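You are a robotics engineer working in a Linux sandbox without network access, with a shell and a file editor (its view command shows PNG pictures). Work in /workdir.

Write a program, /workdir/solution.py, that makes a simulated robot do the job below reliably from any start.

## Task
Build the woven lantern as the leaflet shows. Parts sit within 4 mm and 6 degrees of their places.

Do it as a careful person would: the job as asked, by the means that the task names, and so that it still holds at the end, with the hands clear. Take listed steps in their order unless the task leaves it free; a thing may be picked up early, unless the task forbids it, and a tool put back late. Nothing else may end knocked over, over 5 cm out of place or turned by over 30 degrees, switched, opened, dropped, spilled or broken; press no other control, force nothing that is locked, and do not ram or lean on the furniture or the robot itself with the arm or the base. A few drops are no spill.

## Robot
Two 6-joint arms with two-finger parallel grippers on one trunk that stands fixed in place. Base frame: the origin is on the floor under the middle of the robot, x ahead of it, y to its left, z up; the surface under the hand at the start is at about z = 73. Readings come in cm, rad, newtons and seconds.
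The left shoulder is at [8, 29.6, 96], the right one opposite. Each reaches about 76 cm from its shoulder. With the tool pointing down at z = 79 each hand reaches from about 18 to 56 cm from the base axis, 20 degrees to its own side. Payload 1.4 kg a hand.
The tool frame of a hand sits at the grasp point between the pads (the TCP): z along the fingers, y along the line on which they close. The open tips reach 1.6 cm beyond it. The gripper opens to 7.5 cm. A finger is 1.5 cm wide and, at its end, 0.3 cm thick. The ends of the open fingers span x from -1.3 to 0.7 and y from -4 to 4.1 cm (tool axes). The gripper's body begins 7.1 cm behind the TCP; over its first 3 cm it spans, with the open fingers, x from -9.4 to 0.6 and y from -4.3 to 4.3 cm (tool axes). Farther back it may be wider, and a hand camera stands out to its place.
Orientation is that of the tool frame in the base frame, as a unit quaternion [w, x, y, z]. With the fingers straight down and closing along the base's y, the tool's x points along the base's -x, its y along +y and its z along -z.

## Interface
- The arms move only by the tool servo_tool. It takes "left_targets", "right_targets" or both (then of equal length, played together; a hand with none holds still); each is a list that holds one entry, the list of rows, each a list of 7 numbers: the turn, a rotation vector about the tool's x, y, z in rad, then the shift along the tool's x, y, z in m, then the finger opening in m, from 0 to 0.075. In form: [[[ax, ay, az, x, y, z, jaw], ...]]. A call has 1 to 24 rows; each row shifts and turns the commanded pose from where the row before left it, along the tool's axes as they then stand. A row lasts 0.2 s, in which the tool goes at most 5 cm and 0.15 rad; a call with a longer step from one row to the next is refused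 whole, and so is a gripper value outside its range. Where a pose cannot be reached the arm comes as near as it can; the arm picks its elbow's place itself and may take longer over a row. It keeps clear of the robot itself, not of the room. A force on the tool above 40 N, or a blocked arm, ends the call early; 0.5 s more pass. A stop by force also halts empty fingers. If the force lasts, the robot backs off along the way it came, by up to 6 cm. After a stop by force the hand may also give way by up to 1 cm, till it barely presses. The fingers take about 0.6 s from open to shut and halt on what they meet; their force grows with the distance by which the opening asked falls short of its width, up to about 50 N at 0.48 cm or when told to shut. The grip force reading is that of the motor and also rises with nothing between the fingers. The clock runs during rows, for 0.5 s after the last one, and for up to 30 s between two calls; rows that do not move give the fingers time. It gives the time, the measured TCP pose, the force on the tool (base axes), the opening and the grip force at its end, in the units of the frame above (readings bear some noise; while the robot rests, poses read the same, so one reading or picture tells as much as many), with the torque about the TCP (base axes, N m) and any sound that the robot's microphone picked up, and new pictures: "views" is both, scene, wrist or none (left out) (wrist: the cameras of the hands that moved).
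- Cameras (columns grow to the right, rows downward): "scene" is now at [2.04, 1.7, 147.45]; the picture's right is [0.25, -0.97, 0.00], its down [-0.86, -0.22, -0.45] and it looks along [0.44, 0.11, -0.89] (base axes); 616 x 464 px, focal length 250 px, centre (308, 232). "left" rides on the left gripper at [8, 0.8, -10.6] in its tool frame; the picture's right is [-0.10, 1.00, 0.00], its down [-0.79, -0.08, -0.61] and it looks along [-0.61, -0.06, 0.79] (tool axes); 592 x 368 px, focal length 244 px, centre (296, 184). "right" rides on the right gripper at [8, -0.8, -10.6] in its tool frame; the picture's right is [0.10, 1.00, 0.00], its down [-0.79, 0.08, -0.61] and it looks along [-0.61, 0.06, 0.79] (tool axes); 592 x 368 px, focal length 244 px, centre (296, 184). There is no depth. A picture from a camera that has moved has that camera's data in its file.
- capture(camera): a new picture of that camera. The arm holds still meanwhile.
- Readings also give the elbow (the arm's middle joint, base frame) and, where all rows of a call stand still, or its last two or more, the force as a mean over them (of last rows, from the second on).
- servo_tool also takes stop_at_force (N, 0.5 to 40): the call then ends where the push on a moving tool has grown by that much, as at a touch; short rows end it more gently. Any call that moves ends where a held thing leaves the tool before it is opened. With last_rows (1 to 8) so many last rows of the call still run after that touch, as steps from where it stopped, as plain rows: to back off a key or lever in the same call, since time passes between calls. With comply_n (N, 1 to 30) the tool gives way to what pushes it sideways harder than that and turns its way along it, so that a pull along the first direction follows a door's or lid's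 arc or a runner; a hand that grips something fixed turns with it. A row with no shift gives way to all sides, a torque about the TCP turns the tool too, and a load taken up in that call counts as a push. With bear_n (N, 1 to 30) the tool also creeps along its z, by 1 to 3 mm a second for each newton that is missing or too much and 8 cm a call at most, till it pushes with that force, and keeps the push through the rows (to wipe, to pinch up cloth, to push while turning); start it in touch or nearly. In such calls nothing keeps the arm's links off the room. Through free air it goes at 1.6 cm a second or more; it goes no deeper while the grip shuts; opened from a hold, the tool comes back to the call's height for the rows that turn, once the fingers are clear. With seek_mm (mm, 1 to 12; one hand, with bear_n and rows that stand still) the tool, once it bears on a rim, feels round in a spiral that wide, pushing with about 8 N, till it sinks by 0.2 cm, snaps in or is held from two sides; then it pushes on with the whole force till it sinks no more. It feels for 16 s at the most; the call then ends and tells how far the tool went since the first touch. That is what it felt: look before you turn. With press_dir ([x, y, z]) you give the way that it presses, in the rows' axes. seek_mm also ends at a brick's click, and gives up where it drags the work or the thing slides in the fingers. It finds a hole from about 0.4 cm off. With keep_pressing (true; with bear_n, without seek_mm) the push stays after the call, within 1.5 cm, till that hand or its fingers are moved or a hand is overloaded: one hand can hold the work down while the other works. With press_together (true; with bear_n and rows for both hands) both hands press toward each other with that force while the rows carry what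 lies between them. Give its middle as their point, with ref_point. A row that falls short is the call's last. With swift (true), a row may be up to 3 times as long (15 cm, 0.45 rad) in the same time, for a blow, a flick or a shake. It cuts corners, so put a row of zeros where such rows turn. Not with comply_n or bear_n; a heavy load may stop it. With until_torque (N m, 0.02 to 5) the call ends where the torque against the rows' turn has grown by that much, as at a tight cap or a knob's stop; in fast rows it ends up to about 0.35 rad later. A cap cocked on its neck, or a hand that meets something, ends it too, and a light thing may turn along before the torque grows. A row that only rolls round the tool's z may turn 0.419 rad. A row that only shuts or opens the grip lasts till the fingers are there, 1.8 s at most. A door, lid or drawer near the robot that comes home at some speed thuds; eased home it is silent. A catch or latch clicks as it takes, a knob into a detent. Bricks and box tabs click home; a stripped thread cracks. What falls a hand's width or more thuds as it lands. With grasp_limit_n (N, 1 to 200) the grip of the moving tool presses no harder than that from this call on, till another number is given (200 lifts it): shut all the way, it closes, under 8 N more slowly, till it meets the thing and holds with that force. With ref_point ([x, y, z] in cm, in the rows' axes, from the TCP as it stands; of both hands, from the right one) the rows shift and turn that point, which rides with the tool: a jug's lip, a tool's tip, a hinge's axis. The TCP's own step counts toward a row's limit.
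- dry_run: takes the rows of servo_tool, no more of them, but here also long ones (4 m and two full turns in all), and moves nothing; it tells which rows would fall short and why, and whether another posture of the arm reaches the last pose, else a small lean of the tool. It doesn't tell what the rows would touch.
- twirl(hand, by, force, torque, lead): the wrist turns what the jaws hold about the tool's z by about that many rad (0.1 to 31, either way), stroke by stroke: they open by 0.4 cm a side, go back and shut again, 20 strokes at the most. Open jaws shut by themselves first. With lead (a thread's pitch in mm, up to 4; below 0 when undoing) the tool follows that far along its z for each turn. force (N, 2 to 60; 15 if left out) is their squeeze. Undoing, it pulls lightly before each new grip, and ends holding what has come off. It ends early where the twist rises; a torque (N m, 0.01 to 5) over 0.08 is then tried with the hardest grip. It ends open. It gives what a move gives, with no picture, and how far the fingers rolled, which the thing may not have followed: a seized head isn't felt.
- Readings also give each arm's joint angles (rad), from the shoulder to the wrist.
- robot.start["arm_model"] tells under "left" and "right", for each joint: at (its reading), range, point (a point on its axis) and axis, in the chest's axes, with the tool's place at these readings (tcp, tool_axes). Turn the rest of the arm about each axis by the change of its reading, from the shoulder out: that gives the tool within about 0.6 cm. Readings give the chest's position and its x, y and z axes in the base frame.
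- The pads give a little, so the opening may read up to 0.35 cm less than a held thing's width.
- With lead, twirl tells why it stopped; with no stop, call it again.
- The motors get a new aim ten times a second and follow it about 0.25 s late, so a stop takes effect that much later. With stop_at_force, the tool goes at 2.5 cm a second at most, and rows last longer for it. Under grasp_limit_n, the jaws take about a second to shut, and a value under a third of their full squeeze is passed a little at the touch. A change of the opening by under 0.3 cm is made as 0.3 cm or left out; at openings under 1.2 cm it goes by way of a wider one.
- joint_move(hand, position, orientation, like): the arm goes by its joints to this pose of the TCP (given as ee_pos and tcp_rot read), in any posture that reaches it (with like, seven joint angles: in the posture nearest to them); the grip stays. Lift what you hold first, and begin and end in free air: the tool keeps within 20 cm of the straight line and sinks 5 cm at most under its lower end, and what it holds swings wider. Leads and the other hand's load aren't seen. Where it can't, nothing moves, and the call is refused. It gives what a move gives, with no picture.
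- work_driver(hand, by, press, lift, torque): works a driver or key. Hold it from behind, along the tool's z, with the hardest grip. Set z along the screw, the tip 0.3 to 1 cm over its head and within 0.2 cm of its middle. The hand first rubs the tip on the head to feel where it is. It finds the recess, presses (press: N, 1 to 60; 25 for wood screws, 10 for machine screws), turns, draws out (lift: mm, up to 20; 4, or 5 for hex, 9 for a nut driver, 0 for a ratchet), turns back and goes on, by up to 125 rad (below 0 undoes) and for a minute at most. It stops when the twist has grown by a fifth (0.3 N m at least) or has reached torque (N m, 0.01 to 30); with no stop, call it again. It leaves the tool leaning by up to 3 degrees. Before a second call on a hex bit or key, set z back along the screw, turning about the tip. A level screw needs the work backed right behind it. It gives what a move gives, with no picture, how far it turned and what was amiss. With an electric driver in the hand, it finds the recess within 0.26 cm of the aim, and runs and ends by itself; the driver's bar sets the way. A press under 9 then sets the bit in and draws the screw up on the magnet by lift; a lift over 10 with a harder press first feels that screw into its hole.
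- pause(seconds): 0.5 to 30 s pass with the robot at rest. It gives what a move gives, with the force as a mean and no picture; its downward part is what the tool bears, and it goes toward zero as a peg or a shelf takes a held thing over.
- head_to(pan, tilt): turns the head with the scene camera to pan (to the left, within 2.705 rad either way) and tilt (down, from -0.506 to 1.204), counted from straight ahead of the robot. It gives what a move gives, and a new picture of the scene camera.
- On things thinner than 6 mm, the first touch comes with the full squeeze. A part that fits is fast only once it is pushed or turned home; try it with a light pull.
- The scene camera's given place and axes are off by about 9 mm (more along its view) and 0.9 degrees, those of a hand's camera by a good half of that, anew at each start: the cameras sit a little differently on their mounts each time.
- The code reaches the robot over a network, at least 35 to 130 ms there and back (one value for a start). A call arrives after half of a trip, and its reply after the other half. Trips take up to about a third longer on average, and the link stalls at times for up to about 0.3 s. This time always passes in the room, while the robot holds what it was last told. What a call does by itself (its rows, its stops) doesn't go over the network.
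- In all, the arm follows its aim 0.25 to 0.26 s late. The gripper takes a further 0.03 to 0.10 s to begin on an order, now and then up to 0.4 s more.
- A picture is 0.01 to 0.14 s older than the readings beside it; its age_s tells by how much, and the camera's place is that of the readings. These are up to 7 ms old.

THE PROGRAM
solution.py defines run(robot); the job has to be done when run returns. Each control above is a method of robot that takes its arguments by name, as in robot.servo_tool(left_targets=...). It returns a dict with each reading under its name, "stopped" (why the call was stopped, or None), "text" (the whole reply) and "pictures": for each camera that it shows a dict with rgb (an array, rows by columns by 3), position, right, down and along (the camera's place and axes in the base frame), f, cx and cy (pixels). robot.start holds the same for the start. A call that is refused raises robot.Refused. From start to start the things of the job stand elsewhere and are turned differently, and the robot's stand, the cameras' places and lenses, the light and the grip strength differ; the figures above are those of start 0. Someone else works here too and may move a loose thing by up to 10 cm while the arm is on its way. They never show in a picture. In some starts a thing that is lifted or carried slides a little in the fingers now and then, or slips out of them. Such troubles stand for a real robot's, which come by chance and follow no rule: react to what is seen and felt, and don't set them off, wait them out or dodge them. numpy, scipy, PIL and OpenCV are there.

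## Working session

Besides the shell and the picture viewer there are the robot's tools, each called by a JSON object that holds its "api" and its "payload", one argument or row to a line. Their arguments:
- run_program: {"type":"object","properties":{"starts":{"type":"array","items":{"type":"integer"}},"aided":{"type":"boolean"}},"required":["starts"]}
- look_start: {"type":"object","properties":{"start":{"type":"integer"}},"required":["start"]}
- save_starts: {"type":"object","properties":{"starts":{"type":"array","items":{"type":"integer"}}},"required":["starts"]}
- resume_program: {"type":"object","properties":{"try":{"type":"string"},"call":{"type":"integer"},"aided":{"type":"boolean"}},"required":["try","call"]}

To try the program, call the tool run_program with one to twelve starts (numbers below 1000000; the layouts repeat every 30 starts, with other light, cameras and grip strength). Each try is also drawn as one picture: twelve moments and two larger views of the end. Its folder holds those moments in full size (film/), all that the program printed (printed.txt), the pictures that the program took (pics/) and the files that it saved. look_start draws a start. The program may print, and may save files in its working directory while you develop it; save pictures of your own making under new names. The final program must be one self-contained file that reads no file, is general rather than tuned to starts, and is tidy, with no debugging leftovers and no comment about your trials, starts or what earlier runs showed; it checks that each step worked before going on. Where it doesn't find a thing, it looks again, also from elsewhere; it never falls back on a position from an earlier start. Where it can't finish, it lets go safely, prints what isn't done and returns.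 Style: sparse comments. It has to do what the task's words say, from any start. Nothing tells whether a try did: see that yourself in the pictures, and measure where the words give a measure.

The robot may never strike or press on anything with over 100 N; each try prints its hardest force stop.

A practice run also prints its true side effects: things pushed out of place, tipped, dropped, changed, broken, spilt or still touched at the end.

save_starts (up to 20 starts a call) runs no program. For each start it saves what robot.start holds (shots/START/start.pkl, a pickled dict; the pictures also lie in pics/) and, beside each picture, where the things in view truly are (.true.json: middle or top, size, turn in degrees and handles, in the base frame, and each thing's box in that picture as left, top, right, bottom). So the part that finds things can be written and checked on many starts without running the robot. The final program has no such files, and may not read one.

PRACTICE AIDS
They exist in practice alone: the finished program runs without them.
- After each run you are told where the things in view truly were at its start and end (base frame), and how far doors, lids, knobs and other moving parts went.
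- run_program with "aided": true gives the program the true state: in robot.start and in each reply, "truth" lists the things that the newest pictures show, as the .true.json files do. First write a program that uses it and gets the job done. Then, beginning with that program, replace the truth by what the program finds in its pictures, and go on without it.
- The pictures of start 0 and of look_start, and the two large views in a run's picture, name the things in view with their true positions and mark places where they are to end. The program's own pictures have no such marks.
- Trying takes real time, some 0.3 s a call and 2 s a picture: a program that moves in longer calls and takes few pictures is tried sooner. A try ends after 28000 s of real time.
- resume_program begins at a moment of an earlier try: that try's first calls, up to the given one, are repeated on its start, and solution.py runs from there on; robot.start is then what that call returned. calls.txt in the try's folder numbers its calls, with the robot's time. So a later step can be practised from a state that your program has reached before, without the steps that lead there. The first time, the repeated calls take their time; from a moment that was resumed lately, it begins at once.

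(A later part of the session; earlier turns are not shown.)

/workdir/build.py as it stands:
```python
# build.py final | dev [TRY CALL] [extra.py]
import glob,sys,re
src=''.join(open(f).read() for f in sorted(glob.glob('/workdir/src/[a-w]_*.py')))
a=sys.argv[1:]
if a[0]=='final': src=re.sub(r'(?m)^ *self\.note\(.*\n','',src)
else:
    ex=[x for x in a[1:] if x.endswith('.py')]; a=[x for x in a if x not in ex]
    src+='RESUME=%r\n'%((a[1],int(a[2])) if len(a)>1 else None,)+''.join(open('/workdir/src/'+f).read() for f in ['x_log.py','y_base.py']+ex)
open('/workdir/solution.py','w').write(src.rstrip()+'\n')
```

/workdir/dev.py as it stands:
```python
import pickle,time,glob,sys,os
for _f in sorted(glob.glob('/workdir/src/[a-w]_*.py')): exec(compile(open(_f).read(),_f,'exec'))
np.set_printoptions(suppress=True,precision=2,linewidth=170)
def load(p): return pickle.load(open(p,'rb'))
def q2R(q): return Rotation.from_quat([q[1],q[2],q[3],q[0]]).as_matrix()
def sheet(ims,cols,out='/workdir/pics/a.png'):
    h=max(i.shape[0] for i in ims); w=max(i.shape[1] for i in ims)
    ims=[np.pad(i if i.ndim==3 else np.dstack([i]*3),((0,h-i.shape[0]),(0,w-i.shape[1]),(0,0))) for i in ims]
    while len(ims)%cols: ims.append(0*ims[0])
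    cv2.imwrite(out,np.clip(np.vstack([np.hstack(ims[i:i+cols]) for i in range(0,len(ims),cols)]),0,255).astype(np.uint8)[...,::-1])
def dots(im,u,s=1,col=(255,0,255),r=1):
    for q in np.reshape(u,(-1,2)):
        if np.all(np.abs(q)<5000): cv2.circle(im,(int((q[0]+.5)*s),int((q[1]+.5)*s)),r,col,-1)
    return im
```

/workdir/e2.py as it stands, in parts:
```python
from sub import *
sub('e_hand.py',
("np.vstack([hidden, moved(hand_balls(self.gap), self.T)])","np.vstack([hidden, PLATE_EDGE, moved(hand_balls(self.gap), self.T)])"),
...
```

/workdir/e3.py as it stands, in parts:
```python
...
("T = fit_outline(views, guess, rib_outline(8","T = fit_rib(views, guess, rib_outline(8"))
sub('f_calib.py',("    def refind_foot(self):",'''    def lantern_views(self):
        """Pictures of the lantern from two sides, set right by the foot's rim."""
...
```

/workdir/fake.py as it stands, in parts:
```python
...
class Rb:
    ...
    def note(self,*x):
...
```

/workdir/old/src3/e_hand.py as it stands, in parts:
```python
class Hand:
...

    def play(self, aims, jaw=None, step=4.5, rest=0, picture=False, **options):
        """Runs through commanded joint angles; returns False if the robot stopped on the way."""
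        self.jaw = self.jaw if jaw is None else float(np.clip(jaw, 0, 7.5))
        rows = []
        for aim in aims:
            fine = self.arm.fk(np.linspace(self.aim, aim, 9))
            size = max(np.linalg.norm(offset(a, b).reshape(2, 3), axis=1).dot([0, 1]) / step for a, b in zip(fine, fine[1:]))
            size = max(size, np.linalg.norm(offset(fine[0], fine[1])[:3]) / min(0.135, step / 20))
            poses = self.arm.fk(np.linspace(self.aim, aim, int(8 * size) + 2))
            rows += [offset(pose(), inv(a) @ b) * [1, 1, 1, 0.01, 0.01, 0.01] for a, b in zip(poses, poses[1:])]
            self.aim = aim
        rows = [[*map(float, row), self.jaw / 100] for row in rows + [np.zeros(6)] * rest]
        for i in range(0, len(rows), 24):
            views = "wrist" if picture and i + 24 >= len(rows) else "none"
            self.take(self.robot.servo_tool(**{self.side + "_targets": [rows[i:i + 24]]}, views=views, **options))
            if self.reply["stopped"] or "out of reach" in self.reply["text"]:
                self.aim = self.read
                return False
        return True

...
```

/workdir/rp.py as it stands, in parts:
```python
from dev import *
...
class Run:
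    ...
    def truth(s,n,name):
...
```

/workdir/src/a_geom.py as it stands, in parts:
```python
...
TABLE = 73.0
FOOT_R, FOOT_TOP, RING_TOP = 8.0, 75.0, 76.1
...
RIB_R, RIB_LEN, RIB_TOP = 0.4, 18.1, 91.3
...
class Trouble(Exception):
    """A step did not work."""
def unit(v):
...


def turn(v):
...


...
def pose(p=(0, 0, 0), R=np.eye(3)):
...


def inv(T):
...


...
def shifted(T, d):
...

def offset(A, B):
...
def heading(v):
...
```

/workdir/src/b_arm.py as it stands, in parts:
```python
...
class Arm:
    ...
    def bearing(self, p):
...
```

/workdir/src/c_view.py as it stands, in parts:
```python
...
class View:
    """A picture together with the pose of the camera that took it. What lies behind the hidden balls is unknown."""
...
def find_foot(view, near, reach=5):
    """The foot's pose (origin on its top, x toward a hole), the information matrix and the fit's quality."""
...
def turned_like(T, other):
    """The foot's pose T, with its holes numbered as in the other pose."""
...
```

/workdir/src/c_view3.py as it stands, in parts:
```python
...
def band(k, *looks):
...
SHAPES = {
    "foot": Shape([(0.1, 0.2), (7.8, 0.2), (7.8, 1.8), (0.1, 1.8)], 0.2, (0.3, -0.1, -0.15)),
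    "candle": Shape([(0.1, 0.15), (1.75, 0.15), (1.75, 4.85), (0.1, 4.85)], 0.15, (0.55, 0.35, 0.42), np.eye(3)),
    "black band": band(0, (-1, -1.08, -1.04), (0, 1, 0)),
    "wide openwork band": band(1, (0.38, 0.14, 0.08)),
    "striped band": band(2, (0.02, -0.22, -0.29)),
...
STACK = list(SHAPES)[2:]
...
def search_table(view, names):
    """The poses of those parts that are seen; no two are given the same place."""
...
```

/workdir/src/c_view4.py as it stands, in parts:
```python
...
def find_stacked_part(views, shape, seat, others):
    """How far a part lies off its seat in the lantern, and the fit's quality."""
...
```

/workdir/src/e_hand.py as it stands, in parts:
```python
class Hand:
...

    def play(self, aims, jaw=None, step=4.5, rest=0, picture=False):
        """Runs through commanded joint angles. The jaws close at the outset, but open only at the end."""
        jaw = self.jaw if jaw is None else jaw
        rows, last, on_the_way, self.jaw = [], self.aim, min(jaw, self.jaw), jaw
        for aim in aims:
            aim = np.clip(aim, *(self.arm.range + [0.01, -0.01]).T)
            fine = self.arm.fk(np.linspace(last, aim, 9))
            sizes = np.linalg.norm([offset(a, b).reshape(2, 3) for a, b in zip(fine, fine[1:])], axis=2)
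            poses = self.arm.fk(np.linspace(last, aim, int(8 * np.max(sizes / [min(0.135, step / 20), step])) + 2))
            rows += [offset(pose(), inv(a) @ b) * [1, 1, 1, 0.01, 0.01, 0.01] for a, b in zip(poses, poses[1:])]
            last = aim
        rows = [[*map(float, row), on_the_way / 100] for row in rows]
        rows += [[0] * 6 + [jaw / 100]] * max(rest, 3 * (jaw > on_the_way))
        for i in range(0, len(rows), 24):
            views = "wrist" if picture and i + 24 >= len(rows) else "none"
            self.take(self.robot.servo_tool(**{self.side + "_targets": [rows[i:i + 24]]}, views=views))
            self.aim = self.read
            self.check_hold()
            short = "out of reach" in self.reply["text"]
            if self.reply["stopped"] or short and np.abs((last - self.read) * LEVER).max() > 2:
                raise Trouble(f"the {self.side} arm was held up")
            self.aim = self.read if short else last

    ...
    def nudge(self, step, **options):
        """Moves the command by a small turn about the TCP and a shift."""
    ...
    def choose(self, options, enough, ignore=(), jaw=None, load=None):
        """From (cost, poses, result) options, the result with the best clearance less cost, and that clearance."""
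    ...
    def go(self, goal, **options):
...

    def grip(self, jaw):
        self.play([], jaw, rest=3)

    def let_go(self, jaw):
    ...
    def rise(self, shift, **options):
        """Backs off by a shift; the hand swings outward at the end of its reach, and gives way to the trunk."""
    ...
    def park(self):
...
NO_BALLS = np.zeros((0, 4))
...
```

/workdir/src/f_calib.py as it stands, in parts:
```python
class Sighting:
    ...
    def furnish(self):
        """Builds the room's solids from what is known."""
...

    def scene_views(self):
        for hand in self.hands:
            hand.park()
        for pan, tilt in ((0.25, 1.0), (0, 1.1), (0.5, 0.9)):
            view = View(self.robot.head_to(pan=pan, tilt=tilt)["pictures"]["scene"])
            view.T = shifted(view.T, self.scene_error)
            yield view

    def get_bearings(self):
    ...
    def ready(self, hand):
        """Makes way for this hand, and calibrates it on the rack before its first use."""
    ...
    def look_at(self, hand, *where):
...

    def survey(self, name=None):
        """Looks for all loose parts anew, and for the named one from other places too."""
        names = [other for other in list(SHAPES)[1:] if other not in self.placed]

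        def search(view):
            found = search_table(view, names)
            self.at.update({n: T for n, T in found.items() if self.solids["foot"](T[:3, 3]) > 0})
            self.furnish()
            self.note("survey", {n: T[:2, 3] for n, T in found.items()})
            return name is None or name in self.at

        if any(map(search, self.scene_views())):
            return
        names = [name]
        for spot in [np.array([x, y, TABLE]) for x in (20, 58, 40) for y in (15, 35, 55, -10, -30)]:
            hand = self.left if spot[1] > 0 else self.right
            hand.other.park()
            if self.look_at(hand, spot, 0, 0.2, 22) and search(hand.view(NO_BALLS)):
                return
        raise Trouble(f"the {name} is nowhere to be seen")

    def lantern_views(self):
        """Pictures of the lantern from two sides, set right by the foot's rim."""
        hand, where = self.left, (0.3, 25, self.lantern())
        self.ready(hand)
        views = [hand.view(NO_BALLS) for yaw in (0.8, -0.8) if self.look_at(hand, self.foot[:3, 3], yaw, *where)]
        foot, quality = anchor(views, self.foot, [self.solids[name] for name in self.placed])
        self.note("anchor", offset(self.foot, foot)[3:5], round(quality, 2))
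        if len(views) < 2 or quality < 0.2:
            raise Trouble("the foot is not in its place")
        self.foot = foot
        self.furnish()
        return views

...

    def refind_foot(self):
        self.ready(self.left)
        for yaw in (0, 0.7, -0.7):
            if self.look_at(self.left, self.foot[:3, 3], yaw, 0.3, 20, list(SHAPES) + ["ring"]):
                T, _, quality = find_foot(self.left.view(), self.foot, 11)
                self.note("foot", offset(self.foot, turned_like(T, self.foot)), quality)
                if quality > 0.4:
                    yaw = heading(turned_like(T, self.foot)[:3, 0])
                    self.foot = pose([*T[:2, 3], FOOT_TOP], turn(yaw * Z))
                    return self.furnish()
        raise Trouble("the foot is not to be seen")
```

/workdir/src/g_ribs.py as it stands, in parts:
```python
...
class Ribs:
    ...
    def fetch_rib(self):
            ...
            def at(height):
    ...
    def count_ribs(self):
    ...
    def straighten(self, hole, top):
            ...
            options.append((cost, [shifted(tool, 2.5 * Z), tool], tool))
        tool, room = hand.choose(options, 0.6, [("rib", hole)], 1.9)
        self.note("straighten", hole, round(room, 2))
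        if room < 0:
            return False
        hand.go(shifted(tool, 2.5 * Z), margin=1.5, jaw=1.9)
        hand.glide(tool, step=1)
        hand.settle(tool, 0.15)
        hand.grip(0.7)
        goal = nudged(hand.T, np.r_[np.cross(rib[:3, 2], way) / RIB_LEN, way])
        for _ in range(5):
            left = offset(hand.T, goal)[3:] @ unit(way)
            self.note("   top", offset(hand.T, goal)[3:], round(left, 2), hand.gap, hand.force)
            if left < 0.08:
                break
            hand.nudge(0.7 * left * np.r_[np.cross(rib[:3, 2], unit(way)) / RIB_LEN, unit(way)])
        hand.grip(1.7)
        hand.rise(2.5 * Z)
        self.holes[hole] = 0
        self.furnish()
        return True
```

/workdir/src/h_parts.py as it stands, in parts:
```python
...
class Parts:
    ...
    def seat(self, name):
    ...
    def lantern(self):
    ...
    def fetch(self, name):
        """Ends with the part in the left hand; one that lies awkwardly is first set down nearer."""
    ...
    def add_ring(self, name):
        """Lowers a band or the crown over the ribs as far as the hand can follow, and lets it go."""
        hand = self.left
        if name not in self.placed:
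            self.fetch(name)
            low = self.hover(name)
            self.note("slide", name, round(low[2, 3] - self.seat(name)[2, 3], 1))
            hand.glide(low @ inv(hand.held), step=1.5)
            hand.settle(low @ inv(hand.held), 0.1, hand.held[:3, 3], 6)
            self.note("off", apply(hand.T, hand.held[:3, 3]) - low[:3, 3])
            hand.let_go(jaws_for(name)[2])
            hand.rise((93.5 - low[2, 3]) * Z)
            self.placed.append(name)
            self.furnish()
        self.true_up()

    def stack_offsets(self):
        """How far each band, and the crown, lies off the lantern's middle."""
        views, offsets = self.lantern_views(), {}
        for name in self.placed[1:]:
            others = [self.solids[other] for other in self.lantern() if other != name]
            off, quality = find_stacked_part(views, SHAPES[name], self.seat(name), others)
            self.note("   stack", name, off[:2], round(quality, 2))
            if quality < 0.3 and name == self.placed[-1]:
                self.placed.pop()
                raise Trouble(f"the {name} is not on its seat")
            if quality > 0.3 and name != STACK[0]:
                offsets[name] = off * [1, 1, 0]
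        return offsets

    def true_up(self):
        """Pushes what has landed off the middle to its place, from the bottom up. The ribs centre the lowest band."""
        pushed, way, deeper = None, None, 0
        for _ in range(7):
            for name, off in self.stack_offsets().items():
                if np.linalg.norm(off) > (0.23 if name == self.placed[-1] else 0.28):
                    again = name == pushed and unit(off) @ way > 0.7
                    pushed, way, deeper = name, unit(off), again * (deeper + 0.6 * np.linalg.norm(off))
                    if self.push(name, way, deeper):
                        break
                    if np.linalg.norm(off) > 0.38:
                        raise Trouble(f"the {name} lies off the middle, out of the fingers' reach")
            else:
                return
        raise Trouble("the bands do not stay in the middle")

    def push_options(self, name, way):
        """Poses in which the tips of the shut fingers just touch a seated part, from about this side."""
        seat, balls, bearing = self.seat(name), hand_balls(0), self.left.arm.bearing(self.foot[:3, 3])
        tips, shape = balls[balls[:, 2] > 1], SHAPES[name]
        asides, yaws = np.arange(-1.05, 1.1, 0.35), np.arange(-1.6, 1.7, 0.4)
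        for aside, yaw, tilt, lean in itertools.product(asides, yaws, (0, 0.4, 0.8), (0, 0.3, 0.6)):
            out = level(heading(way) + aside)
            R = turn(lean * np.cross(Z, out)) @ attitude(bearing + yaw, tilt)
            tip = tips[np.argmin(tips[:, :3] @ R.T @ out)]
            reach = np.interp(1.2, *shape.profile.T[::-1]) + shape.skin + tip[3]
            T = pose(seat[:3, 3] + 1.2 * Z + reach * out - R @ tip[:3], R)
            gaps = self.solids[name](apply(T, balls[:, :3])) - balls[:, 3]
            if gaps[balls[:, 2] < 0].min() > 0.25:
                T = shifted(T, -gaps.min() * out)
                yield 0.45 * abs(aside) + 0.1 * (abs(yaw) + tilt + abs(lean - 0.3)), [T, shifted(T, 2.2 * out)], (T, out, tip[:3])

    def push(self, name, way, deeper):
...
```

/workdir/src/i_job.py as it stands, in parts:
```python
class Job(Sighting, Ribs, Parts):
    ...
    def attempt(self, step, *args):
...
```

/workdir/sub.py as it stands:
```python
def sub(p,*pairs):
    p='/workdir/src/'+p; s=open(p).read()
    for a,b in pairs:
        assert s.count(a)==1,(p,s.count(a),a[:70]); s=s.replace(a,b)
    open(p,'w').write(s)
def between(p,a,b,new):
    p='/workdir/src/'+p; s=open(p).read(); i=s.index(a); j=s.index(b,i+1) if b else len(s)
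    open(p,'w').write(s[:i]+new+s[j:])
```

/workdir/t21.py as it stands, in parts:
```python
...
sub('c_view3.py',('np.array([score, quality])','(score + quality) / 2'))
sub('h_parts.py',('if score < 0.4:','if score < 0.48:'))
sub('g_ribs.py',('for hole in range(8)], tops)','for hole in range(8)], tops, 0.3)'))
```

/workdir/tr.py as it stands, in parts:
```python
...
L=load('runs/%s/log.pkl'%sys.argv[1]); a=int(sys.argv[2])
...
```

```bash
cd /workdir; for r in 027_start83 027_start44; do echo $r; grep -vE "^[0-9]+ (sight|   in|   top|   at|   stack|rack|survey|STEP|offer|locate|zero|held|anchor|off|pick)" runs/$r/out.txt | cut -c1-130; done
```

```text
027_start83
9 bearings [51.83  8.2  75.  ] [ 48.27 -18.05  76.45] [ 0.63 -1.4   0.  ] ['crown', 'wide openwork band', 'candle', 'striped band'
16 ring [ 0.    0.01 -0.   -0.07 -0.12 -0.04] 0.93
31 candle [ 0.02 -0.03  0.13] 0.83
50 over 7 5.46 [ 0.02  0.01 -0.  ] 1.0 [ 4.67 -0.03 16.78] [-0.39  0.01 -0.6 ] 0.99
66 over 7 5.22 [ 0.11  0.18 -0.  ] 1.0 [ 4.67 -0.02 16.8 ] [-0.39  0.01 -0.58] 0.97
76 over 7 5.22 [ 0.2  0.1 -0. ] 1.0 [ 4.66 -0.01 16.85] [-0.39 -0.   -0.54] 0.98
91 over 7 5.22 [ 0.3   0.11 -0.  ] 1.0 [ 4.66 -0.03 16.83] [-0.4   0.01 -0.55] 0.97
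108 stands 7 1.9928130811714058
124 over 0 0.82 [-0.01  0.01 -0.  ] 1.0 [ 4.71 -0.02 16.65] [-0.46  0.02 -0.69] 0.9
146 stands 0 1.9895675063398075
166 over 6 0.75 [ 0.23 -0.19 -0.  ] 1.0 [ 4.5  -0.02 16.78] [-0.36  0.02 -0.66] 0.93
179 over 6 0.78 [ 0.25 -0.12 -0.  ] 1.0 [ 4.59 -0.01 16.79] [-0.37  0.03 -0.61] 0.85
191 over 6 0.81 [ 0.23 -0.05 -0.  ] 1.0 [ 4.6  -0.01 16.77] [-0.38  0.03 -0.63] 0.76
207 stands 6 1.9676398480057153
224 over 1 0.74 [ 0.12  0.29 -0.  ] 1.0 [ 4.64 -0.02 16.85] [-0.44  0.02 -0.52] 0.85
243 stands 1 1.9075908509626607
260 over 5 0.66 [-0.01 -0.12 -0.  ] 1.0 [ 5.31 -0.   16.38] [-0.6   0.01 -0.73] 0.66
276 stands 5 1.3621838303141962
294 over 2 0.6 [-0.04  0.01 -0.  ] 1.0 [ 5.9  -0.   16.22] [-0.49  0.04 -0.71] 0.66
309 stands 2 1.6551954178853086
326 over 4 0.58 [ 0.21 -0.1   0.  ] 1.0 [ 6.1  -0.04 15.92] [-0.64  0.05 -0.88] 0.43
336 over 4 0.45 [ 0.11 -0.14  0.  ] 1.0 [ 5.9   0.07 16.04] [-0.6   0.01 -0.85] 0.6
352 stands 4 1.1766159105153882
370 over 3 0.59 [ 0.03  0.18 -0.  ] 1.0 [ 5.86  0.06 16.05] [-0.55 -0.01 -0.87] 0.72
388 stands 3 1.8534333788639965
390 count [0, 1, 2, 3, 4, 5, 6, 7]
399 slide black band 9.4
  # 404 servo_tool None ['heard: thud']
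416 slide wide openwork band 7.8
424 push wide openwork band [ 0.36 -0.93] 0.0 0.84
440 set down right striped band [ 30. -22.  73.]
454 slide striped band 5.2
465 push striped band [ 0.82 -0.57] 0.0 0.94
475 push striped band [ 0.78 -0.62] 0.26 0.94
483 push striped band [0.94 0.34] 0.0 0.93
491 push striped band [0.94 0.34] 0.17 0.93
506 slide narrow openwork band 3.6
512 push narrow openwork band [ 0.44 -0.9 ] 0.0 0.93
520 push narrow openwork band [ 0.56 -0.83] 0.28 0.93
530 push narrow openwork band [1.   0.07] 0.0 0.93
539 push narrow openwork band [1.   0.01] 0.22 0.93
556 slide red band 2.0
567 push red band [ 0.62 -0.79] 0.0 0.93
574 push red band [ 0.68 -0.73] 0.21 0.93
584 leans [ 0.89 -0.27 -0.19 -0.14  0.73  0.9  -0.07  0.04] 1.39
584 straighten 5 0.47
593 straighten 0 0.63
  # 597 servo_tool stopped in row 2 (left hand): the held thing left the tool; the commanded pose is now the measured one ['stoppe
597 TROUBLE true_ribs the left arm was held up
  # 600 servo_tool stopped in row 4 (left hand): the held thing left the tool; the commanded pose is now the measured one ['stoppe
600 TROUBLE true_ribs the left arm was held up
606 foot [-0.01 -0.01 -0.28 -0.01  0.03 -0.2 ] 0.3482142857142857
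607 foot [-0.01 -0.   -0.37  0.04  0.08 -0.15] 0.25892857142857145
608 foot [ 0.01 -0.02 -0.11 -0.17 -0.03 -0.11] 0.32589285714285715
608 TROUBLE true_ribs the foot is not to be seen
614 foot [-0.04 -0.05 -0.26 -0.09  0.08 -0.19] 0.3705357142857143
615 foot [-0.02  0.   -0.31 -0.06  0.19 -0.18] 0.27232142857142855
616 foot [ 0.04  0.04 -0.25 -0.17 -0.04 -0.18] 0.38839285714285715
616 TROUBLE true_ribs the foot is not to be seen
622 foot [-0.02 -0.01 -0.29  0.04  0.13 -0.17] 0.39285714285714285
623 foot [ 0.   -0.02 -0.38 -0.06  0.08 -0.21] 0.32142857142857145
624 foot [ 0.09  0.08 -0.21 -0.17 -0.1  -0.39] 0.33035714285714285
624 TROUBLE true_ribs the foot is not to be seen
629 foot [ 0.01 -0.02 -0.28 -0.11  0.03 -0.16] 0.3705357142857143
630 foot [ 0.03 -0.12  0.12 -0.03  0.03 -0.02] 0.35267857142857145
631 foot [ 0.03  0.08 -0.25 -0.09 -0.1  -0.53] 0.3392857142857143
631 TROUBLE true_ribs the foot is not to be seen
027_start44
9 bearings [27.77 11.03 75.  ] [ 43.2  -13.61  76.45] [ 0.57 -0.57  0.  ] ['narrow openwork band', 'wide openwork band', 'striped 
21 set down right candle [33. -4. 73.]
36 ring [ 0.    0.    0.   -0.06 -0.09  0.09] 0.91
49 candle [0.05 0.   0.22] 0.84
55 over 7 7.02 [0.19 0.04 0.  ] 1.0 [ 4.85 -0.04 16.59] [-0.55 -0.02 -0.69] 0.87
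63 over 7 7.07 [ 0.13 -0.13  0.  ] 1.0 [ 4.9  -0.02 16.55] [-0.57 -0.01 -0.7 ] 0.75
80 stands 7 1.4978590970965207
89 over 6 0.85 [ 0.26 -0.05 -0.  ] 1.0 [ 4.97 -0.03 16.74] [-0.36  0.01 -0.56] 0.88
106 stands 6 1.7626434243319107
114 over 0 0.84 [ 0.26  0.24 -0.  ] 1.0 [ 6.01 -0.03 16.41] [-0.34 -0.   -0.54] 0.94
128 stands 0 1.8291935827267536
142 over 5 0.73 [ 0.02 -0.23  0.  ] 1.0 [ 4.57 -0.03 16.65] [-0.42 -0.02 -0.75] 0.94
157 stands 5 1.8544202213422396
173 over 1 0.75 [0.06 0.26 0.  ] 1.0 [ 4.63 -0.04 16.82] [-0.49  0.01 -0.54] 0.95
188 stands 1 1.9382528198012752
205 over 4 0.38 [ 0.07 -0.16  0.  ] 1.0 [ 4.62 -0.02 16.69] [-0.41 -0.05 -0.7 ] 0.79
220 stands 4 1.5499109534884514
237 over 2 0.45 [0.08 0.15 0.  ] 1.0 [ 4.52 -0.04 16.86] [-0.51  0.01 -0.52] 0.88
254 stands 2 1.5120577865102869
271 over 3 0.38 [-0.12 -0.01  0.  ] 1.0 [ 4.31  0.02 16.78] [-0.47 -0.04 -0.68] 0.63
287 stands 3 1.3192548772112005
288 count [0, 1, 2, 3, 4, 5, 6, 7]
300 slide black band 9.2
314 slide wide openwork band 8.0
322 push wide openwork band [ 0.25 -0.97] 0.0 1.02
330 push wide openwork band [ 0.17 -0.99] 0.14 0.92
347 set down right striped band [ 27. -22.  73.]
359 slide striped band 5.6
365 push striped band [ 0.25 -0.97] 0.0 1.02
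373 push striped band [ 0.29 -0.96] 0.16 1.02
388 slide narrow openwork band 3.8
395 push narrow openwork band [ 0.14 -0.99] 0.0 1.02
404 push narrow openwork band [ 0.05 -1.  ] 0.15 1.02
420 slide red band 2.2
428 leans [-0.52 -0.13 -0.42  0.18  0.54  0.14 -0.13  0.7 ] 1.5
428 straighten 7 0.52
435 straighten 4 0.48
445 straighten 0 0.41
456 straighten 2 0.68
466 leans [-0.25 -0.07 -0.49  0.23  0.19  0.14 -0.13  0.52] 1.49
466 straighten 7 0.47
  # 472 servo_tool stopped in row 1 (left hand): the held thing left the tool; the commanded pose is now the measured one ['stoppe
472 TROUBLE true_ribs the left arm was held up
479 foot [-0.09 -0.09  0.    0.09 -0.03  0.2 ] 0.24553571428571427
480 foot [-0.02 -0.25  0.24 -0.12  0.01  0.07] 0.29017857142857145
481 foot [ 0.   -0.06  0.13 -0.09  0.06  0.12] 0.38839285714285715
481 TROUBLE true_ribs the foot is not to be seen
487 foot [ 0.    0.03 -0.08  0.06 -0.04  0.05] 0.2767857142857143
488 foot [-0.   -0.09 -0.16  0.07  0.01 -0.02] 0.33035714285714285
489 foot [ 0.01 -0.03  0.1  -0.08 -0.07  0.05] 0.33035714285714285
489 TROUBLE true_ribs the foot is not to be seen
495 foot [-0.04  0.01 -0.07  0.11  0.04  0.21] 0.3169642857142857
496 foot [-0.   -0.01 -0.18  0.18  0.04  0.09] 0.3482142857142857
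497 foot [-0.   -0.04  0.15 -0.11  0.03  0.16] 0.39285714285714285
497 TROUBLE true_ribs the foot is not to be seen
503 foot [-0.05  0.05 -0.15  0.04  0.1   0.3 ] 0.26785714285714285
504 foot [-0.01 -0.   -0.18  0.2   0.05  0.12] 0.38392857142857145
505 foot [ 0.01 -0.04  0.14 -0.19 -0.03  0.05] 0.4017857142857143
506 leans [-0.58 -0.39 -0.9  -0.15 -0.19 -0.18 -0.43  0.53] 1.49
506 straighten 2 0.62
513 straighten 0 0.39
  # 516 servo_tool stopped in row 2 (left hand): the held thing left the tool; the commanded pose is now the measured one ['stoppe
516 TROUBLE true_ribs the left arm was held up
523 foot [-0.06  0.02 -0.26  0.35  0.22  0.16] 0.3080357142857143
524 foot [-0.   -0.09 -0.3   0.25  0.   -0.01] 0.35714285714285715
525 foot [ 0.02 -0.01  0.01  0.11 -0.02 -0.04] 0.39732142857142855
525 TROUBLE true_ribs the foot is not to be seen
```

```bash
cd /workdir && sed -n '/^584 leans/,/^600 TROUBLE/p' runs/027_start83/out.txt | cut -c1-250; python3 tr2.py 027_start83 | awk '$1>583 && $1<606' | cut -c1-120; echo; sed -n '/^428 leans/,/^472 TROUBLE/p' runs/027_start44/out.txt | cut -c1-120;  python3 tr2.py 027_start44 | awk '$1>427 && $1<480' | cut -c1-100
```

```text
584 leans [ 0.89 -0.27 -0.19 -0.14  0.73  0.9  -0.07  0.04] 1.39
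584 straighten 5 0.47
589    top [-0.67  0.6   0.  ] 0.9 1.16 [-3.7  1.5 -0.5]
590    top [-0.08  0.09  0.  ] 0.12 1.16 [ 3.  -0.7 -0.2]
591    top [ 0.04 -0.01  0.12] -0.04 0.66 [ 1.7 -0.6 -0.6]
593 straighten 0 0.63
  # 597 servo_tool stopped in row 2 (left hand): the held thing left the tool; the commanded pose is now the measured one ['stopped in row 2 (left hand): the held thing left the tool; the commanded pose is now the measured one']
597 TROUBLE true_ribs the left arm was held up
  # 600 servo_tool stopped in row 4 (left hand): the held thing left the tool; the commanded pose is now the measured one ['stopped in row 4 (left hand): the held thing left the tool; the commanded pose is now the measured one']
600 TROUBLE true_ribs the left arm was held up
586 [51.6  8.2] 5:[-0.34  0.47] []
589 [51.6  8.2] 5:[-0.2   0.46] ['589    top [-0.67  0.6   0.  ] 0.9 1.16 ']
590 [51.6  8.2] 5:[-0.22  0.17] ['590    top [-0.08  0.09  0.  ] 0.12 1.16']
591 [51.6  8.2] 5:[-0.29  0.25] ['591    top [ 0.04 -0.01  0.12] -0.04 0.6']
592 [51.6  8.2] 4:[-0.25 -0.32] []
598 [51.6  8.2] 4:[-0.26 -0.42] []
600 [51.6  8.3] 1:[-0.28  0.39] 6:[-0.2   0.38] 7:[-0.43  0.26] 3:[-0.31 -0.03] 4:[-0.46 -0.41] 2:[-0.34 -0.21] 5:[-0.28

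428 leans [-0.52 -0.13 -0.42  0.18  0.54  0.14 -0.13  0.7 ] 1.5
428 straighten 7 0.52
432    top [-0.46 -0.53  0.  ] 0.7 0.68 [-0.3  0.  -1.1]
433    top [ 0.   -0.1   0.03] 0.07 0.75 [ 1.8 -0.3 -0.7]
435 straighten 4 0.48
440    top [-0.04  0.53  0.  ] 0.54 0.75 [-0.6  1.1  0.7]
441    top [ 0.01  0.18 -0.01] 0.18 0.75 [ 1.  -0.3  1.3]
442    top [-0.03  0.09 -0.01] 0.09 0.75 [ 1.9 -0.8  1.6]
443    top [ 0.01  0.03 -0.05] 0.03 0.75 [ 0.8 -1.1  2.1]
445 straighten 0 0.41
452    top [-0.04  0.52  0.  ] 0.52 1.2 [0.5 0.6 0.6]
453    top [-0.01  0.14  0.04] 0.14 0.7 [ 0.4 -0.3  0.2]
454    top [-0.01  0.03 -0.03] 0.03 1.2 [-0.7 -0.4 -1.8]
456 straighten 2 0.68
461    top [-0.42 -0.03  0.  ] 0.42 0.65 [-0.3  0.1 -0.6]
462    top [-0.15 -0.13  0.04] 0.16 1.18 [-0.8  0.6 -1.2]
463    top [-0.07 -0.06  0.01] 0.08 0.68 [-0.6  0.2  0.8]
466 leans [-0.25 -0.07 -0.49  0.23  0.19  0.14 -0.13  0.52] 1.49
466 straighten 7 0.47
471    top [-0.34 -0.39  0.  ] 0.52 0.75 [-1.5  0.2  0.1]
  # 472 servo_tool stopped in row 1 (left hand): the held thing left the tool; the commanded pose is now the measured on
472 TROUBLE true_ribs the left arm was held up
432 [27.9 11.6] 5:[-0.19  0.37] 2:[-0.3   0.31] ['432    top [-0.46 -0.53  0.  ] 0.7 0.68 ']
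433 [27.9 11.6] 5:[-0.27  0.31] ['433    top [ 0.   -0.1   0.03] 0.07 0.75']
440 [27.9 11.6] 2:[-0.2  0.3] ['440    top [-0.04  0.53  0.  ] 0.54 0.75']
441 [27.9 11.6] 2:[-0.21  0.2 ] ['441    top [ 0.01  0.18 -0.01] 0.18 0.75']
442 [27.9 11.6] 2:[-0.11  0.19] ['442    top [-0.03  0.09 -0.01] 0.09 0.75']
443 [27.9 11.6] 2:[-0.11  0.09] ['443    top [ 0.01  0.03 -0.05] 0.03 0.75']
444 [27.9 11.6] 2:[-0.31  0.11] []
452 [27.9 11.6] 5:[-0.28  0.17] 6:[-0.25 -0.3 ] ['452    top [-0.04  0.52  0.  ] 0.52 1.2 ']
453 [27.9 11.6] 6:[-0.24 -0.2 ] ['453    top [-0.01  0.14  0.04] 0.14 0.7 ']
454 [27.9 11.6] 6:[-0.34 -0.19] ['454    top [-0.01  0.03 -0.03] 0.03 1.2 ']
461 [27.9 11.6] 0:[-0.35 -0.29] ['461    top [-0.42 -0.03  0.  ] 0.42 0.65']
462 [27.9 11.6] 0:[-0.34 -0.19] ['462    top [-0.15 -0.13  0.04] 0.16 1.18']
471 [27.9 11.6] 5:[-0.13  0.3 ] ['471    top [-0.34 -0.39  0.  ] 0.52 0.75']
472 [27.9 11.6] 5:[-0.14  0.16] ['472 TROUBLE true_ribs the left arm was h']
473 [27.9 11.6] 5:[-0.33  0.39] []
```

```bash
cd /workdir && cat tr.py; sed -n '/^454 slide/,/^547 /p' runs/027_start83/out.txt | grep -E "push|at \[|stack (stri|narr)" | cut -c1-90 | awk '{a[NR]=$0} END{for(i=1;i<=NR;i++) if(a[i]!~/ at /||a[i+1]!~/ at /) print a[i]}'; python3 tr.py 027_start83 454 | head -30 | cut -c1-150
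```

```text
from dev import *
L=load('runs/%s/log.pkl'%sys.argv[1]); a=int(sys.argv[2])
foot=None; last={}
for i,r in enumerate(L):
    T=r.get('truth') or []
    
    for t in T:
        if 'foot' in t['name']: foot=np.array(t['centre'])
    if i<a or not r.get('pictures'): continue
    out=[]
    for t in T:
        d=np.array(t['centre'])-foot
        if np.hypot(*d[:2])<1.5 and 'foot' not in t['name'] and 'rib' not in t['name'] and 'candle' not in t['name']: out.append('%s %s'%(t['name'][:3]+t['name'][-1],d))
    print(i,round(r['time']),foot[:2],' '.join(out))
465    stack striped band [ 0.36 -0.25] 0.83
465 push striped band [ 0.82 -0.57] 0.0 0.94
472    at [ 0.03  0.05 -0.11] 0.05
475    stack striped band [ 0.34 -0.27] 0.8
475 push striped band [ 0.78 -0.62] 0.26 0.94
480    at [ 0.1  -0.    0.05] 0.02
483    stack striped band [0.29 0.11] 0.84
483 push striped band [0.94 0.34] 0.0 0.93
488    at [ 0.06 -0.08  0.01] -0.01
491    stack striped band [0.27 0.1 ] 0.83
491 push striped band [0.94 0.34] 0.17 0.93
496    at [ 0.06 -0.06  0.05] 0.01
499    stack striped band [0.18 0.03] 0.88
512    stack striped band [ 0.18 -0.03] 0.79
512    stack narrow openwork band [ 0.24 -0.51] 0.58
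512 push narrow openwork band [ 0.44 -0.9 ] 0.0 0.93
517    at [ 0.01 -0.04 -0.01] 0.04
520    stack striped band [ 0.21 -0.06] 0.82
520    stack narrow openwork band [ 0.27 -0.39] 0.56
520 push narrow openwork band [ 0.56 -0.83] 0.28 0.93
527    at [0.12 0.05 0.  ] -0.06
530    stack striped band [0.22 0.03] 0.88
530    stack narrow openwork band [0.43 0.03] 0.59
530 push narrow openwork band [1.   0.07] 0.0 0.93
536    at [-0.01 -0.01  0.05] -0.01
539    stack striped band [0.24 0.01] 0.93
539    stack narrow openwork band [0.37 0.  ] 0.63
539 push narrow openwork band [1.   0.01] 0.22 0.93
545    at [-0.06  0.09  0.07] 0.01
548    stack striped band [ 0.19 -0.03] 0.94
548    stack narrow openwork band [ 0.17 -0.15] 0.64
567    stack striped band [ 0.2  -0.03] 0.91
567    stack narrow openwork band [ 0.18 -0.2 ] 0.72
567 push red band [ 0.62 -0.79] 0.0 0.93
571    at [-0.09 -0.06 -0.07] 0.06
574    stack striped band [ 0.22 -0.04] 0.95
574    stack narrow openwork band [ 0.2  -0.17] 0.77
574 push red band [ 0.68 -0.73] 0.21 0.93
580    at [ 0.07 -0.02  0.07] 0.02
583    stack striped band [ 0.17 -0.03] 0.91
583    stack narrow openwork band [ 0.16 -0.14] 0.76
454 817 [51.6  8.2] blad [ 0.  -0.1  2.2] widd [ 0.2 -0.1  5.1] strd [ 0.2 -0.1 20.2]
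464 831 [51.6  8.2] blad [ 0.  -0.1  2.1] widd [ 0.2 -0.1  5.1] strd [ 0.4 -0.2  8. ]
465 834 [51.6  8.2] blad [ 0.  -0.1  2.1] widd [ 0.2 -0.1  5.1] strd [ 0.4 -0.2  8. ]
474 851 [51.6  8.2] blad [ 0.  -0.1  2.1] widd [ 0.2 -0.1  5.1] strd [ 0.4 -0.2  8. ]
475 854 [51.6  8.2] blad [ 0.  -0.1  2.1] widd [ 0.2 -0.1  5.1] strd [ 0.4 -0.2  8. ]
482 868 [51.6  8.2] blad [ 0.  -0.1  2.1] widd [ 0.2 -0.1  5.1] strd [0.3 0.2 8. ]
483 872 [51.6  8.2] blad [ 0.  -0.1  2.1] widd [ 0.2 -0.1  5.1] strd [0.3 0.2 8. ]
490 885 [51.6  8.2] blad [ 0.  -0.1  2.1] widd [ 0.2 -0.1  5.1] strd [0.3 0.1 8. ]
491 888 [51.6  8.2] blad [ 0.  -0.1  2.1] widd [ 0.2 -0.1  5.1] strd [0.3 0.1 8. ]
498 902 [51.6  8.2] blad [ 0.  -0.1  2.1] widd [ 0.2 -0.1  5.1] strd [0.2 0.1 8. ]
499 906 [51.6  8.2] blad [ 0.  -0.1  2.1] widd [ 0.2 -0.1  5.1] strd [0.2 0.1 8. ]
500 922 [51.6  8.2] blad [ 0.  -0.1  2.1] widd [ 0.2 -0.1  5.1] strd [0.2 0.1 8. ]
501 923 [51.6  8.2] blad [ 0.  -0.1  2.1] widd [ 0.2 -0.1  5.1] strd [0.2 0.1 8. ]
505 929 [51.6  8.2] blad [ 0.  -0.1  2.1] widd [ 0.2 -0.1  5.1] strd [0.2 0.1 8. ]
506 934 [51.6  8.2] blad [ 0.  -0.1  2.1] widd [ 0.2 -0.1  5.1] strd [0.2 0.1 8. ] nard [ 0.  -0.5 19.9]
511 942 [51.6  8.2] blad [ 0.  -0.1  2.1] widd [ 0.2 -0.1  5.1] strd [0.2 0.1 8. ] nard [ 0.3 -0.5 10.9]
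512 946 [51.6  8.2] blad [ 0.  -0.1  2.1] widd [ 0.2 -0.1  5.1] strd [0.2 0.1 8. ] nard [ 0.3 -0.5 10.9]
519 960 [51.6  8.2] blad [ 0.  -0.1  2.1] widd [ 0.2 -0.1  5.1] strd [0.2 0.1 8. ] nard [ 0.3 -0.4 10.9]
520 964 [51.6  8.2] blad [ 0.  -0.1  2.1] widd [ 0.2 -0.1  5.1] strd [0.2 0.1 8. ] nard [ 0.3 -0.4 10.9]
529 981 [51.6  8.2] blad [ 0.  -0.1  2.1] widd [ 0.2 -0.1  5.1] strd [0.2 0.1 8. ] nard [ 0.4  0.1 10.9]
530 984 [51.6  8.2] blad [ 0.  -0.1  2.1] widd [ 0.2 -0.1  5.1] strd [0.2 0.1 8. ] nard [ 0.4  0.1 10.9]
538 1000 [51.6  8.2] blad [ 0.  -0.1  2.1] widd [ 0.2 -0.1  5.1] strd [0.2 0.1 8. ] nard [ 0.4  0.  10.9]
539 1003 [51.6  8.2] blad [ 0.  -0.1  2.1] widd [ 0.2 -0.1  5.1] strd [0.2 0.1 8. ] nard [ 0.4  0.  10.9]
547 1019 [51.6  8.2] blad [ 0.  -0.1  2.1] widd [ 0.2 -0.1  5.1] strd [0.2 0.1 8. ] nard [ 0.2 -0.1 10.9]
548 1022 [51.6  8.2] blad [ 0.  -0.1  2.1] widd [ 0.2 -0.1  5.1] strd [0.2 0.1 8. ] nard [ 0.2 -0.1 10.9]
549 1031 [51.6  8.2] blad [ 0.  -0.1  2.1] widd [ 0.2 -0.1  5.1] strd [0.2 0.1 8. ] nard [ 0.2 -0.1 10.9]
550 1033 [51.6  8.2] blad [ 0.  -0.1  2.1] widd [ 0.2 -0.1  5.1] strd [0.2 0.1 8. ] nard [ 0.2 -0.1 10.9]
555 1039 [51.6  8.2] blad [ 0.  -0.1  2.1] widd [ 0.2 -0.1  5.1] strd [0.2 0.1 8. ] nard [ 0.2 -0.1 10.9]
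556 1044 [51.6  8.2] blad [ 0.  -0.1  2.1] widd [ 0.2 -0.1  5.1] strd [0.2 0.1 8. ] nard [ 0.2 -0.1 10.9] redd [-0.1 -0.1 20.1]
566 1056 [51.6  8.2] blad [ 0.  -0.1  2.1] widd [ 0.2 -0.1  5.1] strd [0.2 0.1 8. ] nard [ 0.2 -0.1 10.9] redd [ 0.2 -0.2 13.8]
```

```bash
cd /workdir && tail -5 runs/026_start39/out.txt; python3 tr.py 026_start39 556 | tail -1; tail -5 runs/026_start48/out.txt; python3 tr.py 026_start48 486 | tail -1; python3 - <<'E'
from rp import *
R=Run('026_start39')
print(R.L[-1]['truth'][0] if R.L[-1].get('truth') else None, R.truth(560,'crown'))
E
```

```text
560    stack wide openwork band [ 0.12 -0.11] 0.83
560    stack striped band [0.09 0.02] 0.87
560    stack narrow openwork band [ 0.03 -0.05] 0.69
560    stack red band [ 0.06 -0.16] 0.84
560    stack crown [ 0.09 -0.21] 0.89
560 1106 [40.5  9. ] blad [ 0.1 -0.1  2.1] widd [ 0.1 -0.2  5. ] strd [0.1 0.  7.9] nard [ 0.  -0.1 10.8] redd [ 0.  -0.2 13.7] blan [ 0.  -0.3 16.5]
490    stack wide openwork band [ 0.08 -0.05] 0.82
490    stack striped band [ 0.08 -0.2 ] 0.86
490    stack narrow openwork band [ 0.11 -0.11] 0.57
490    stack red band [0.14 0.05] 0.69
490    stack crown [ 0.07 -0.12] 0.81
490 994 [51.5 15.6] blad [0.2 0.1 2.1] widd [ 0.1 -0.1  5. ] strd [ 0.1 -0.2  7.9] nard [ 0.1 -0.2 10.8] redd [ 0.1  0.  13.7] blan [ 0.1 -0.2 16.5]
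{'name': 'drilled lantern foot', 'centre': [40.5, 9.0, 74.5], 'size': [16.0, 16.0, 3.1], 'yaw': 146.0, 'tilt': 0, 'foot_top_z': [73.0, 76.1]} [{'name': 'black lantern crown', 'centre': [40.5, 8.7, 91.0], 'size': [9.3, 9.3, 2.7], 'yaw': -164.0, 'tilt': 0, 'foot_top_z': [89.7, 92.4]}]
```

```bash
cd /workdir && python3 - <<'E'
from sub import *
sub('e_hand.py',
("def play(self, aims, jaw=None, step=4.5, rest=0, picture=False):","def play(self, aims, jaw=None, step=4.5, rest=0, picture=False, **options):"),
("[rows[i:i + 24]]}, views=views))","[rows[i:i + 24]]}, views=views, **options))"),
("""    def grip(self, jaw):
        self.play([], jaw, rest=3)
""","""    def grip(self, jaw, force=200):
        self.play([], jaw, rest=3, grasp_limit_n=force)
"""))
between('g_ribs.py','        hand.grip(0.7)\n','        hand.rise(2.5 * Z)','''        goal, step = hand.T[:3, 3] + way, np.r_[np.cross(rib[:3, 2], unit(way)) / RIB_LEN, unit(way)]
        try:
            hand.grip(0, 12)
            for _ in range(5):
                left = (goal - hand.T[:3, 3]) @ unit(way)
                self.note("   top", goal - hand.T[:3, 3], round(left, 2), hand.gap, hand.force)
                if left < 0.08:
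                    break
                hand.nudge(0.7 * left * step)
        finally:
            hand.grip(1.7)
''')
sub('h_parts.py',("pushed, way, deeper = name, unit(off), again * (deeper + 0.6 * np.linalg.norm(off))",
"pushed, way, deeper = name, unit(off), deeper + 0.6 * np.linalg.norm(off) if again else 0.15"),
("""        if name not in self.placed:
            self.fetch(name)
""","""        if name not in self.placed and name not in self.at:
            self.placed += [name] * (name in self.stack_offsets([name]))
        if name not in self.placed:
            self.fetch(name)
"""),
("""            self.placed.append(name)
            self.furnish()
        self.true_up()
""","""            self.placed.append(name)
        self.furnish()
        self.true_up()
"""))
between('h_parts.py','    def stack_offsets','    def push_options','''    def stack_offsets(self, names):
        """How far each of these parts lies off the lantern's middle, if it is seen at the height of its seat."""
        views, offsets = self.lantern_views(), {}
        for name in names:
            others = [self.solids[other] for other in self.lantern() if other != name]
            off, quality = find_stacked_part(views, SHAPES[name], self.seat(name), others)
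            self.note("   stack", name, off[:2], round(quality, 2))
            if quality > 0.3:
                offsets[name] = off * [1, 1, 0]
        return offsets

    def true_up(self):
        """Pushes what has landed off the middle to its place, from the bottom up. The ribs centre the lowest band."""
        pushed, way, deeper = None, None, 0
        for _ in range(8):
            offsets = self.stack_offsets(self.placed[1:])
            if self.placed[-1] not in offsets:
                raise Trouble(f"the {self.placed.pop()} is not on its seat")
            for name, off in offsets.items():
                size = np.linalg.norm(off)
                if name != STACK[0] and size > (0.23 if name == self.placed[-1] else 0.28):
                    again = name == pushed and unit(off) @ way > 0.7
                    pushed, way, deeper = name, unit(off), deeper + 0.6 * size if again else 0.15
                    if self.push(name, way, deeper):
                        break
                    if size > 0.38:
                        raise Trouble(f"the {name} lies off the middle, out of the fingers' reach")
            else:
                return
        raise Trouble("the bands do not stay in the middle")

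''')
between('f_calib.py','    def refind_foot',None,'''    def refind_foot(self):
        """Looks for the foot round its last place. Once a band hides its holes, only its rim is to be trusted."""
        self.ready(self.left)
        bare = len(self.placed) < 2
        for yaw in (0, 0.7, -0.7):
            if self.look_at(self.left, self.foot[:3, 3], yaw, 0.3, 20, self.lantern()):
                T, _, quality = find_foot(self.left.view(), self.foot, 11)
                self.note("foot", offset(self.foot, turned_like(T, self.foot)), quality)
                if quality > (0.4 if bare else 0.2):
                    facing = turned_like(T, self.foot) if bare else self.foot
                    self.foot = pose([*T[:2, 3], FOOT_TOP], turn(heading(facing[:3, 0]) * Z))
                    self.furnish()
                    return self.count_ribs() if bare else self.lantern_views()
        raise Trouble("the foot is not to be seen")


''')
sub('f_calib.py',("""    def scene_views(self):
""","""    def scene_views(self, hidden=()):
"""),
("""            view = View(self.robot.head_to(pan=pan, tilt=tilt)["pictures"]["scene"])
            view.T = shifted(view.T, self.scene_error)
            yield view
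""","""            picture = self.robot.head_to(pan=pan, tilt=tilt)["pictures"]["scene"]
            yield View(picture, shifted(View(picture).T, self.scene_error), None, hidden)

    def all_views(self, hidden=NO_BALLS):
        \"\"\"The scene camera's pictures, then the hands' from all over the table.\"\"\"
        yield from self.scene_views(hidden)
        for x, y in itertools.product((20, 58, 40), (15, 35, 55, -10, -30)):
            hand = self.left if y > 0 else self.right
            hand.other.park()
            if self.look_at(hand, np.array([x, y, TABLE]), 0, 0.2, 22):
                yield hand.view(hidden)
"""))
between('f_calib.py','    def survey','    def lantern_views','''    def survey(self, name=None):
        """Looks for all loose parts anew, and for the named one from other places too."""
        names = [other for other in list(SHAPES)[1:] if other not in self.placed]
        for view in self.all_views():
            found = search_table(view, names)
            self.at.update({n: T for n, T in found.items() if self.solids["foot"](T[:3, 3]) > 0})
            self.furnish()
            self.note("survey", {n: T[:2, 3] for n, T in found.items()})
            if name is None or name in self.at:
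                return
            names = [name]
        raise Trouble(f"the {name} is nowhere to be seen")

''')
E
cat > src/z_drop.py <<'E'
# dev: lets ribs fall at chosen places and takes pictures
def build(self):
    self.attempt(self.get_bearings)
    self.attempt(self.add_candle)
    for _ in range(2): self.attempt(self.add_rib)
    h=self.left; f=self.foot[:3,3]
    for k,spot in enumerate([f+[-3,5,0],self.at['red band'][:3,3]+[6,2,0],self.rack[:3,3]+[-14,2,0]]):
        self.fetch_rib(); h=self.left if self.left.holds else self.right
        opts=[]
        for z,yaw in itertools.product((78,81,84,87),(0,.4,-.4)):
            T=pose([*spot[:2],z],turn((h.arm.bearing(spot)+yaw)*Z)@turn(0.15*Y))@inv(h.held); opts.append((0.1*(z-78)+.2*abs(yaw),[T],T))
        T,room=h.choose(opts,1.5)
        if T is not None: h.go(T)
        h.let_go(3); self.robot.pause(seconds=3); h.rise(3*Z)
    self.attempt(self.recover)
    for v in self.scene_views(): pass
    self.attempt(lambda:0)
    self.note('ribs',[t['centre'] for t in self.robot.truth('rib')])
    for t in self.robot.truth('rib'):
        if t['centre'][2]<81:
            p=np.array(t['centre']); h=self.left if p[1]>-5 else self.right; self.ready(h)
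            for yaw,tilt in((0.7,.3),(-.7,.3),(0,0)):
                if self.look_at(h,p,yaw,tilt,18): self.note('lying',h.side,t)
Job.build=build
E
python3 build.py dev z_drop.py
```

```text
(no output)
```

{"api": "run_program", "payload": {
  "starts": [35,37],
  "aided": true
}}

```text
start 35: the program ran to its end; ended at 295 s after 156 calls; force stops 0; side effects: none; picture: runs/028_start35/film.png
truly, at the start (base frame, cm): drilled lantern foot middle [44.7, 18.8, 74.5], turned 51.0 degrees; battery candle middle [20.3, 8.4, 76.3], turned 43.0 degrees; cane rib middle [40.5, 3.3, 82.5], turned 90.0 degrees; cane rib middle [40.5, -0.9, 82.5], turned 90.0 degrees; cane rib middle [40.5, -5.1, 82.5], turned 90.0 degrees; cane rib middle [40.5, -9.3, 82.5], turned 90.0 degrees; cane rib middle [45.5, 3.3, 82.5], turned 90.0 degrees; cane rib middle [45.5, -0.9, 82.5], turned 90.0 degrees; cane rib middle [45.5, -5.1, 82.5], turned 90.0 degrees; cane rib middle [45.5, -9.3, 82.5], turned 90.0 degrees; black lantern band middle [27.2, 52.1, 74.5], turned 11.0 degrees; wide openwork band middle [46.7, 41.4, 74.5], turned 156.0 degrees; striped lantern band middle [31.4, -18.1, 74.5], turned 89.0 degrees; narrow openwork band middle [44.4, 61.2, 74.5], turned -83.0 degrees; red lantern band middle [23.7, 35.2, 74.5], turned -170.0 degrees; black lantern crown middle [26.7, -4.0, 74.3], turned 88.0 degrees
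truly, at the end (base frame, cm): drilled lantern foot middle [44.7, 18.7, 74.5], turned 51.0 degrees; battery candle middle [44.7, 18.8, 78.5], turned 10.0 degrees; cane rib middle [49.3, 19.2, 82.5], turned 94.0 degrees; cane rib middle [48.3, 15.9, 82.5], turned 131.0 degrees; cane rib middle [37.5, 41.0, 75.5], turned 97.0 degrees; cane rib middle [40.5, -9.3, 82.5], turned 90.0 degrees; cane rib middle [50.4, 21.9, 75.6], turned 78.0 degrees; cane rib middle [36.7, -10.2, 73.4], turned 28.0 degrees; cane rib middle [45.5, -5.1, 82.5], turned 90.0 degrees; cane rib middle [45.5, -9.3, 82.5], turned 90.0 degrees; black lantern band middle [27.2, 52.1, 74.5], turned 11.0 degrees; wide openwork band middle [46.7, 41.4, 74.5], turned 156.0 degrees; striped lantern band middle [31.4, -18.1, 74.5], turned 89.0 degrees; narrow openwork band middle [44.4, 61.2, 74.5], turned -83.0 degrees; red lantern band middle [23.7, 35.2, 74.5], turned -170.0 degrees; black lantern crown middle [26.7, -4.0, 74.3], turned 88.0 degrees
The lantern is built.

start 37: the program ran to its end; ended at 272 s after 140 calls; force stops 0; side effects: none; picture: runs/028_start37/film.png
truly, at the start (base frame, cm): drilled lantern foot middle [41.4, 17.3, 74.5], turned -72.0 degrees; battery candle middle [23.6, 17.6, 76.3], turned 93.0 degrees; cane rib middle [40.5, 3.3, 82.5], turned 90.0 degrees; cane rib middle [40.5, -0.9, 82.5], turned 90.0 degrees; cane rib middle [40.5, -5.1, 82.5], turned 90.0 degrees; cane rib middle [40.5, -9.3, 82.5], turned 90.0 degrees; cane rib middle [45.5, 3.3, 82.5], turned 90.0 degrees; cane rib middle [45.5, -0.9, 82.5], turned 90.0 degrees; cane rib middle [45.5, -5.1, 82.5], turned 90.0 degrees; cane rib middle [45.5, -9.3, 82.5],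 turned 90.0 degrees; black lantern band middle [29.3, 61.1, 74.5], turned 167.0 degrees; wide openwork band middle [43.5, 37.6, 74.5], turned -92.0 degrees; striped lantern band middle [39.7, -21.2, 74.5], turned -159.0 degrees; narrow openwork band middle [64.8, 47.3, 74.5], turned -137.0 degrees; red lantern band middle [26.2, 42.6, 74.5], turned -4.0 degrees; black lantern crown middle [24.0, 27.2, 74.3], turned 9.0 degrees
truly, at the end (base frame, cm): drilled lantern foot middle [41.4, 17.3, 74.5], turned -72.0 degrees; battery candle middle [41.3, 17.3, 78.5], turned 133.0 degrees; cane rib middle [45.4, 15.1, 82.5], turned 68.0 degrees; cane rib middle [45.7, 18.5, 82.5], turned 117.0 degrees; cane rib middle [41.6, 51.0, 73.4], turned 125.0 degrees; cane rib middle [40.5, -9.3, 82.5], turned 90.0 degrees; cane rib middle [50.9, 27.0, 73.4], turned -114.0 degrees; cane rib middle [35.8, -8.9, 73.7], turned 44.0 degrees; cane rib middle [45.5, -5.1, 82.5], turned 90.0 degrees; cane rib middle [45.5, -9.3, 82.5], turned 90.0 degrees; black lantern band middle [29.3, 61.1, 74.5], turned 167.0 degrees; wide openwork band middle [43.5, 37.6, 74.5], turned -92.0 degrees; striped lantern band middle [39.7, -21.2, 74.5], turned -159.0 degrees; narrow openwork band middle [64.8, 47.3, 74.5], turned -137.0 degrees; red lantern band middle [26.2, 42.6, 74.5], turned -4.0 degrees; black lantern crown middle [24.0, 27.2, 74.3], turned 9.0 degrees
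The lantern is built.
```

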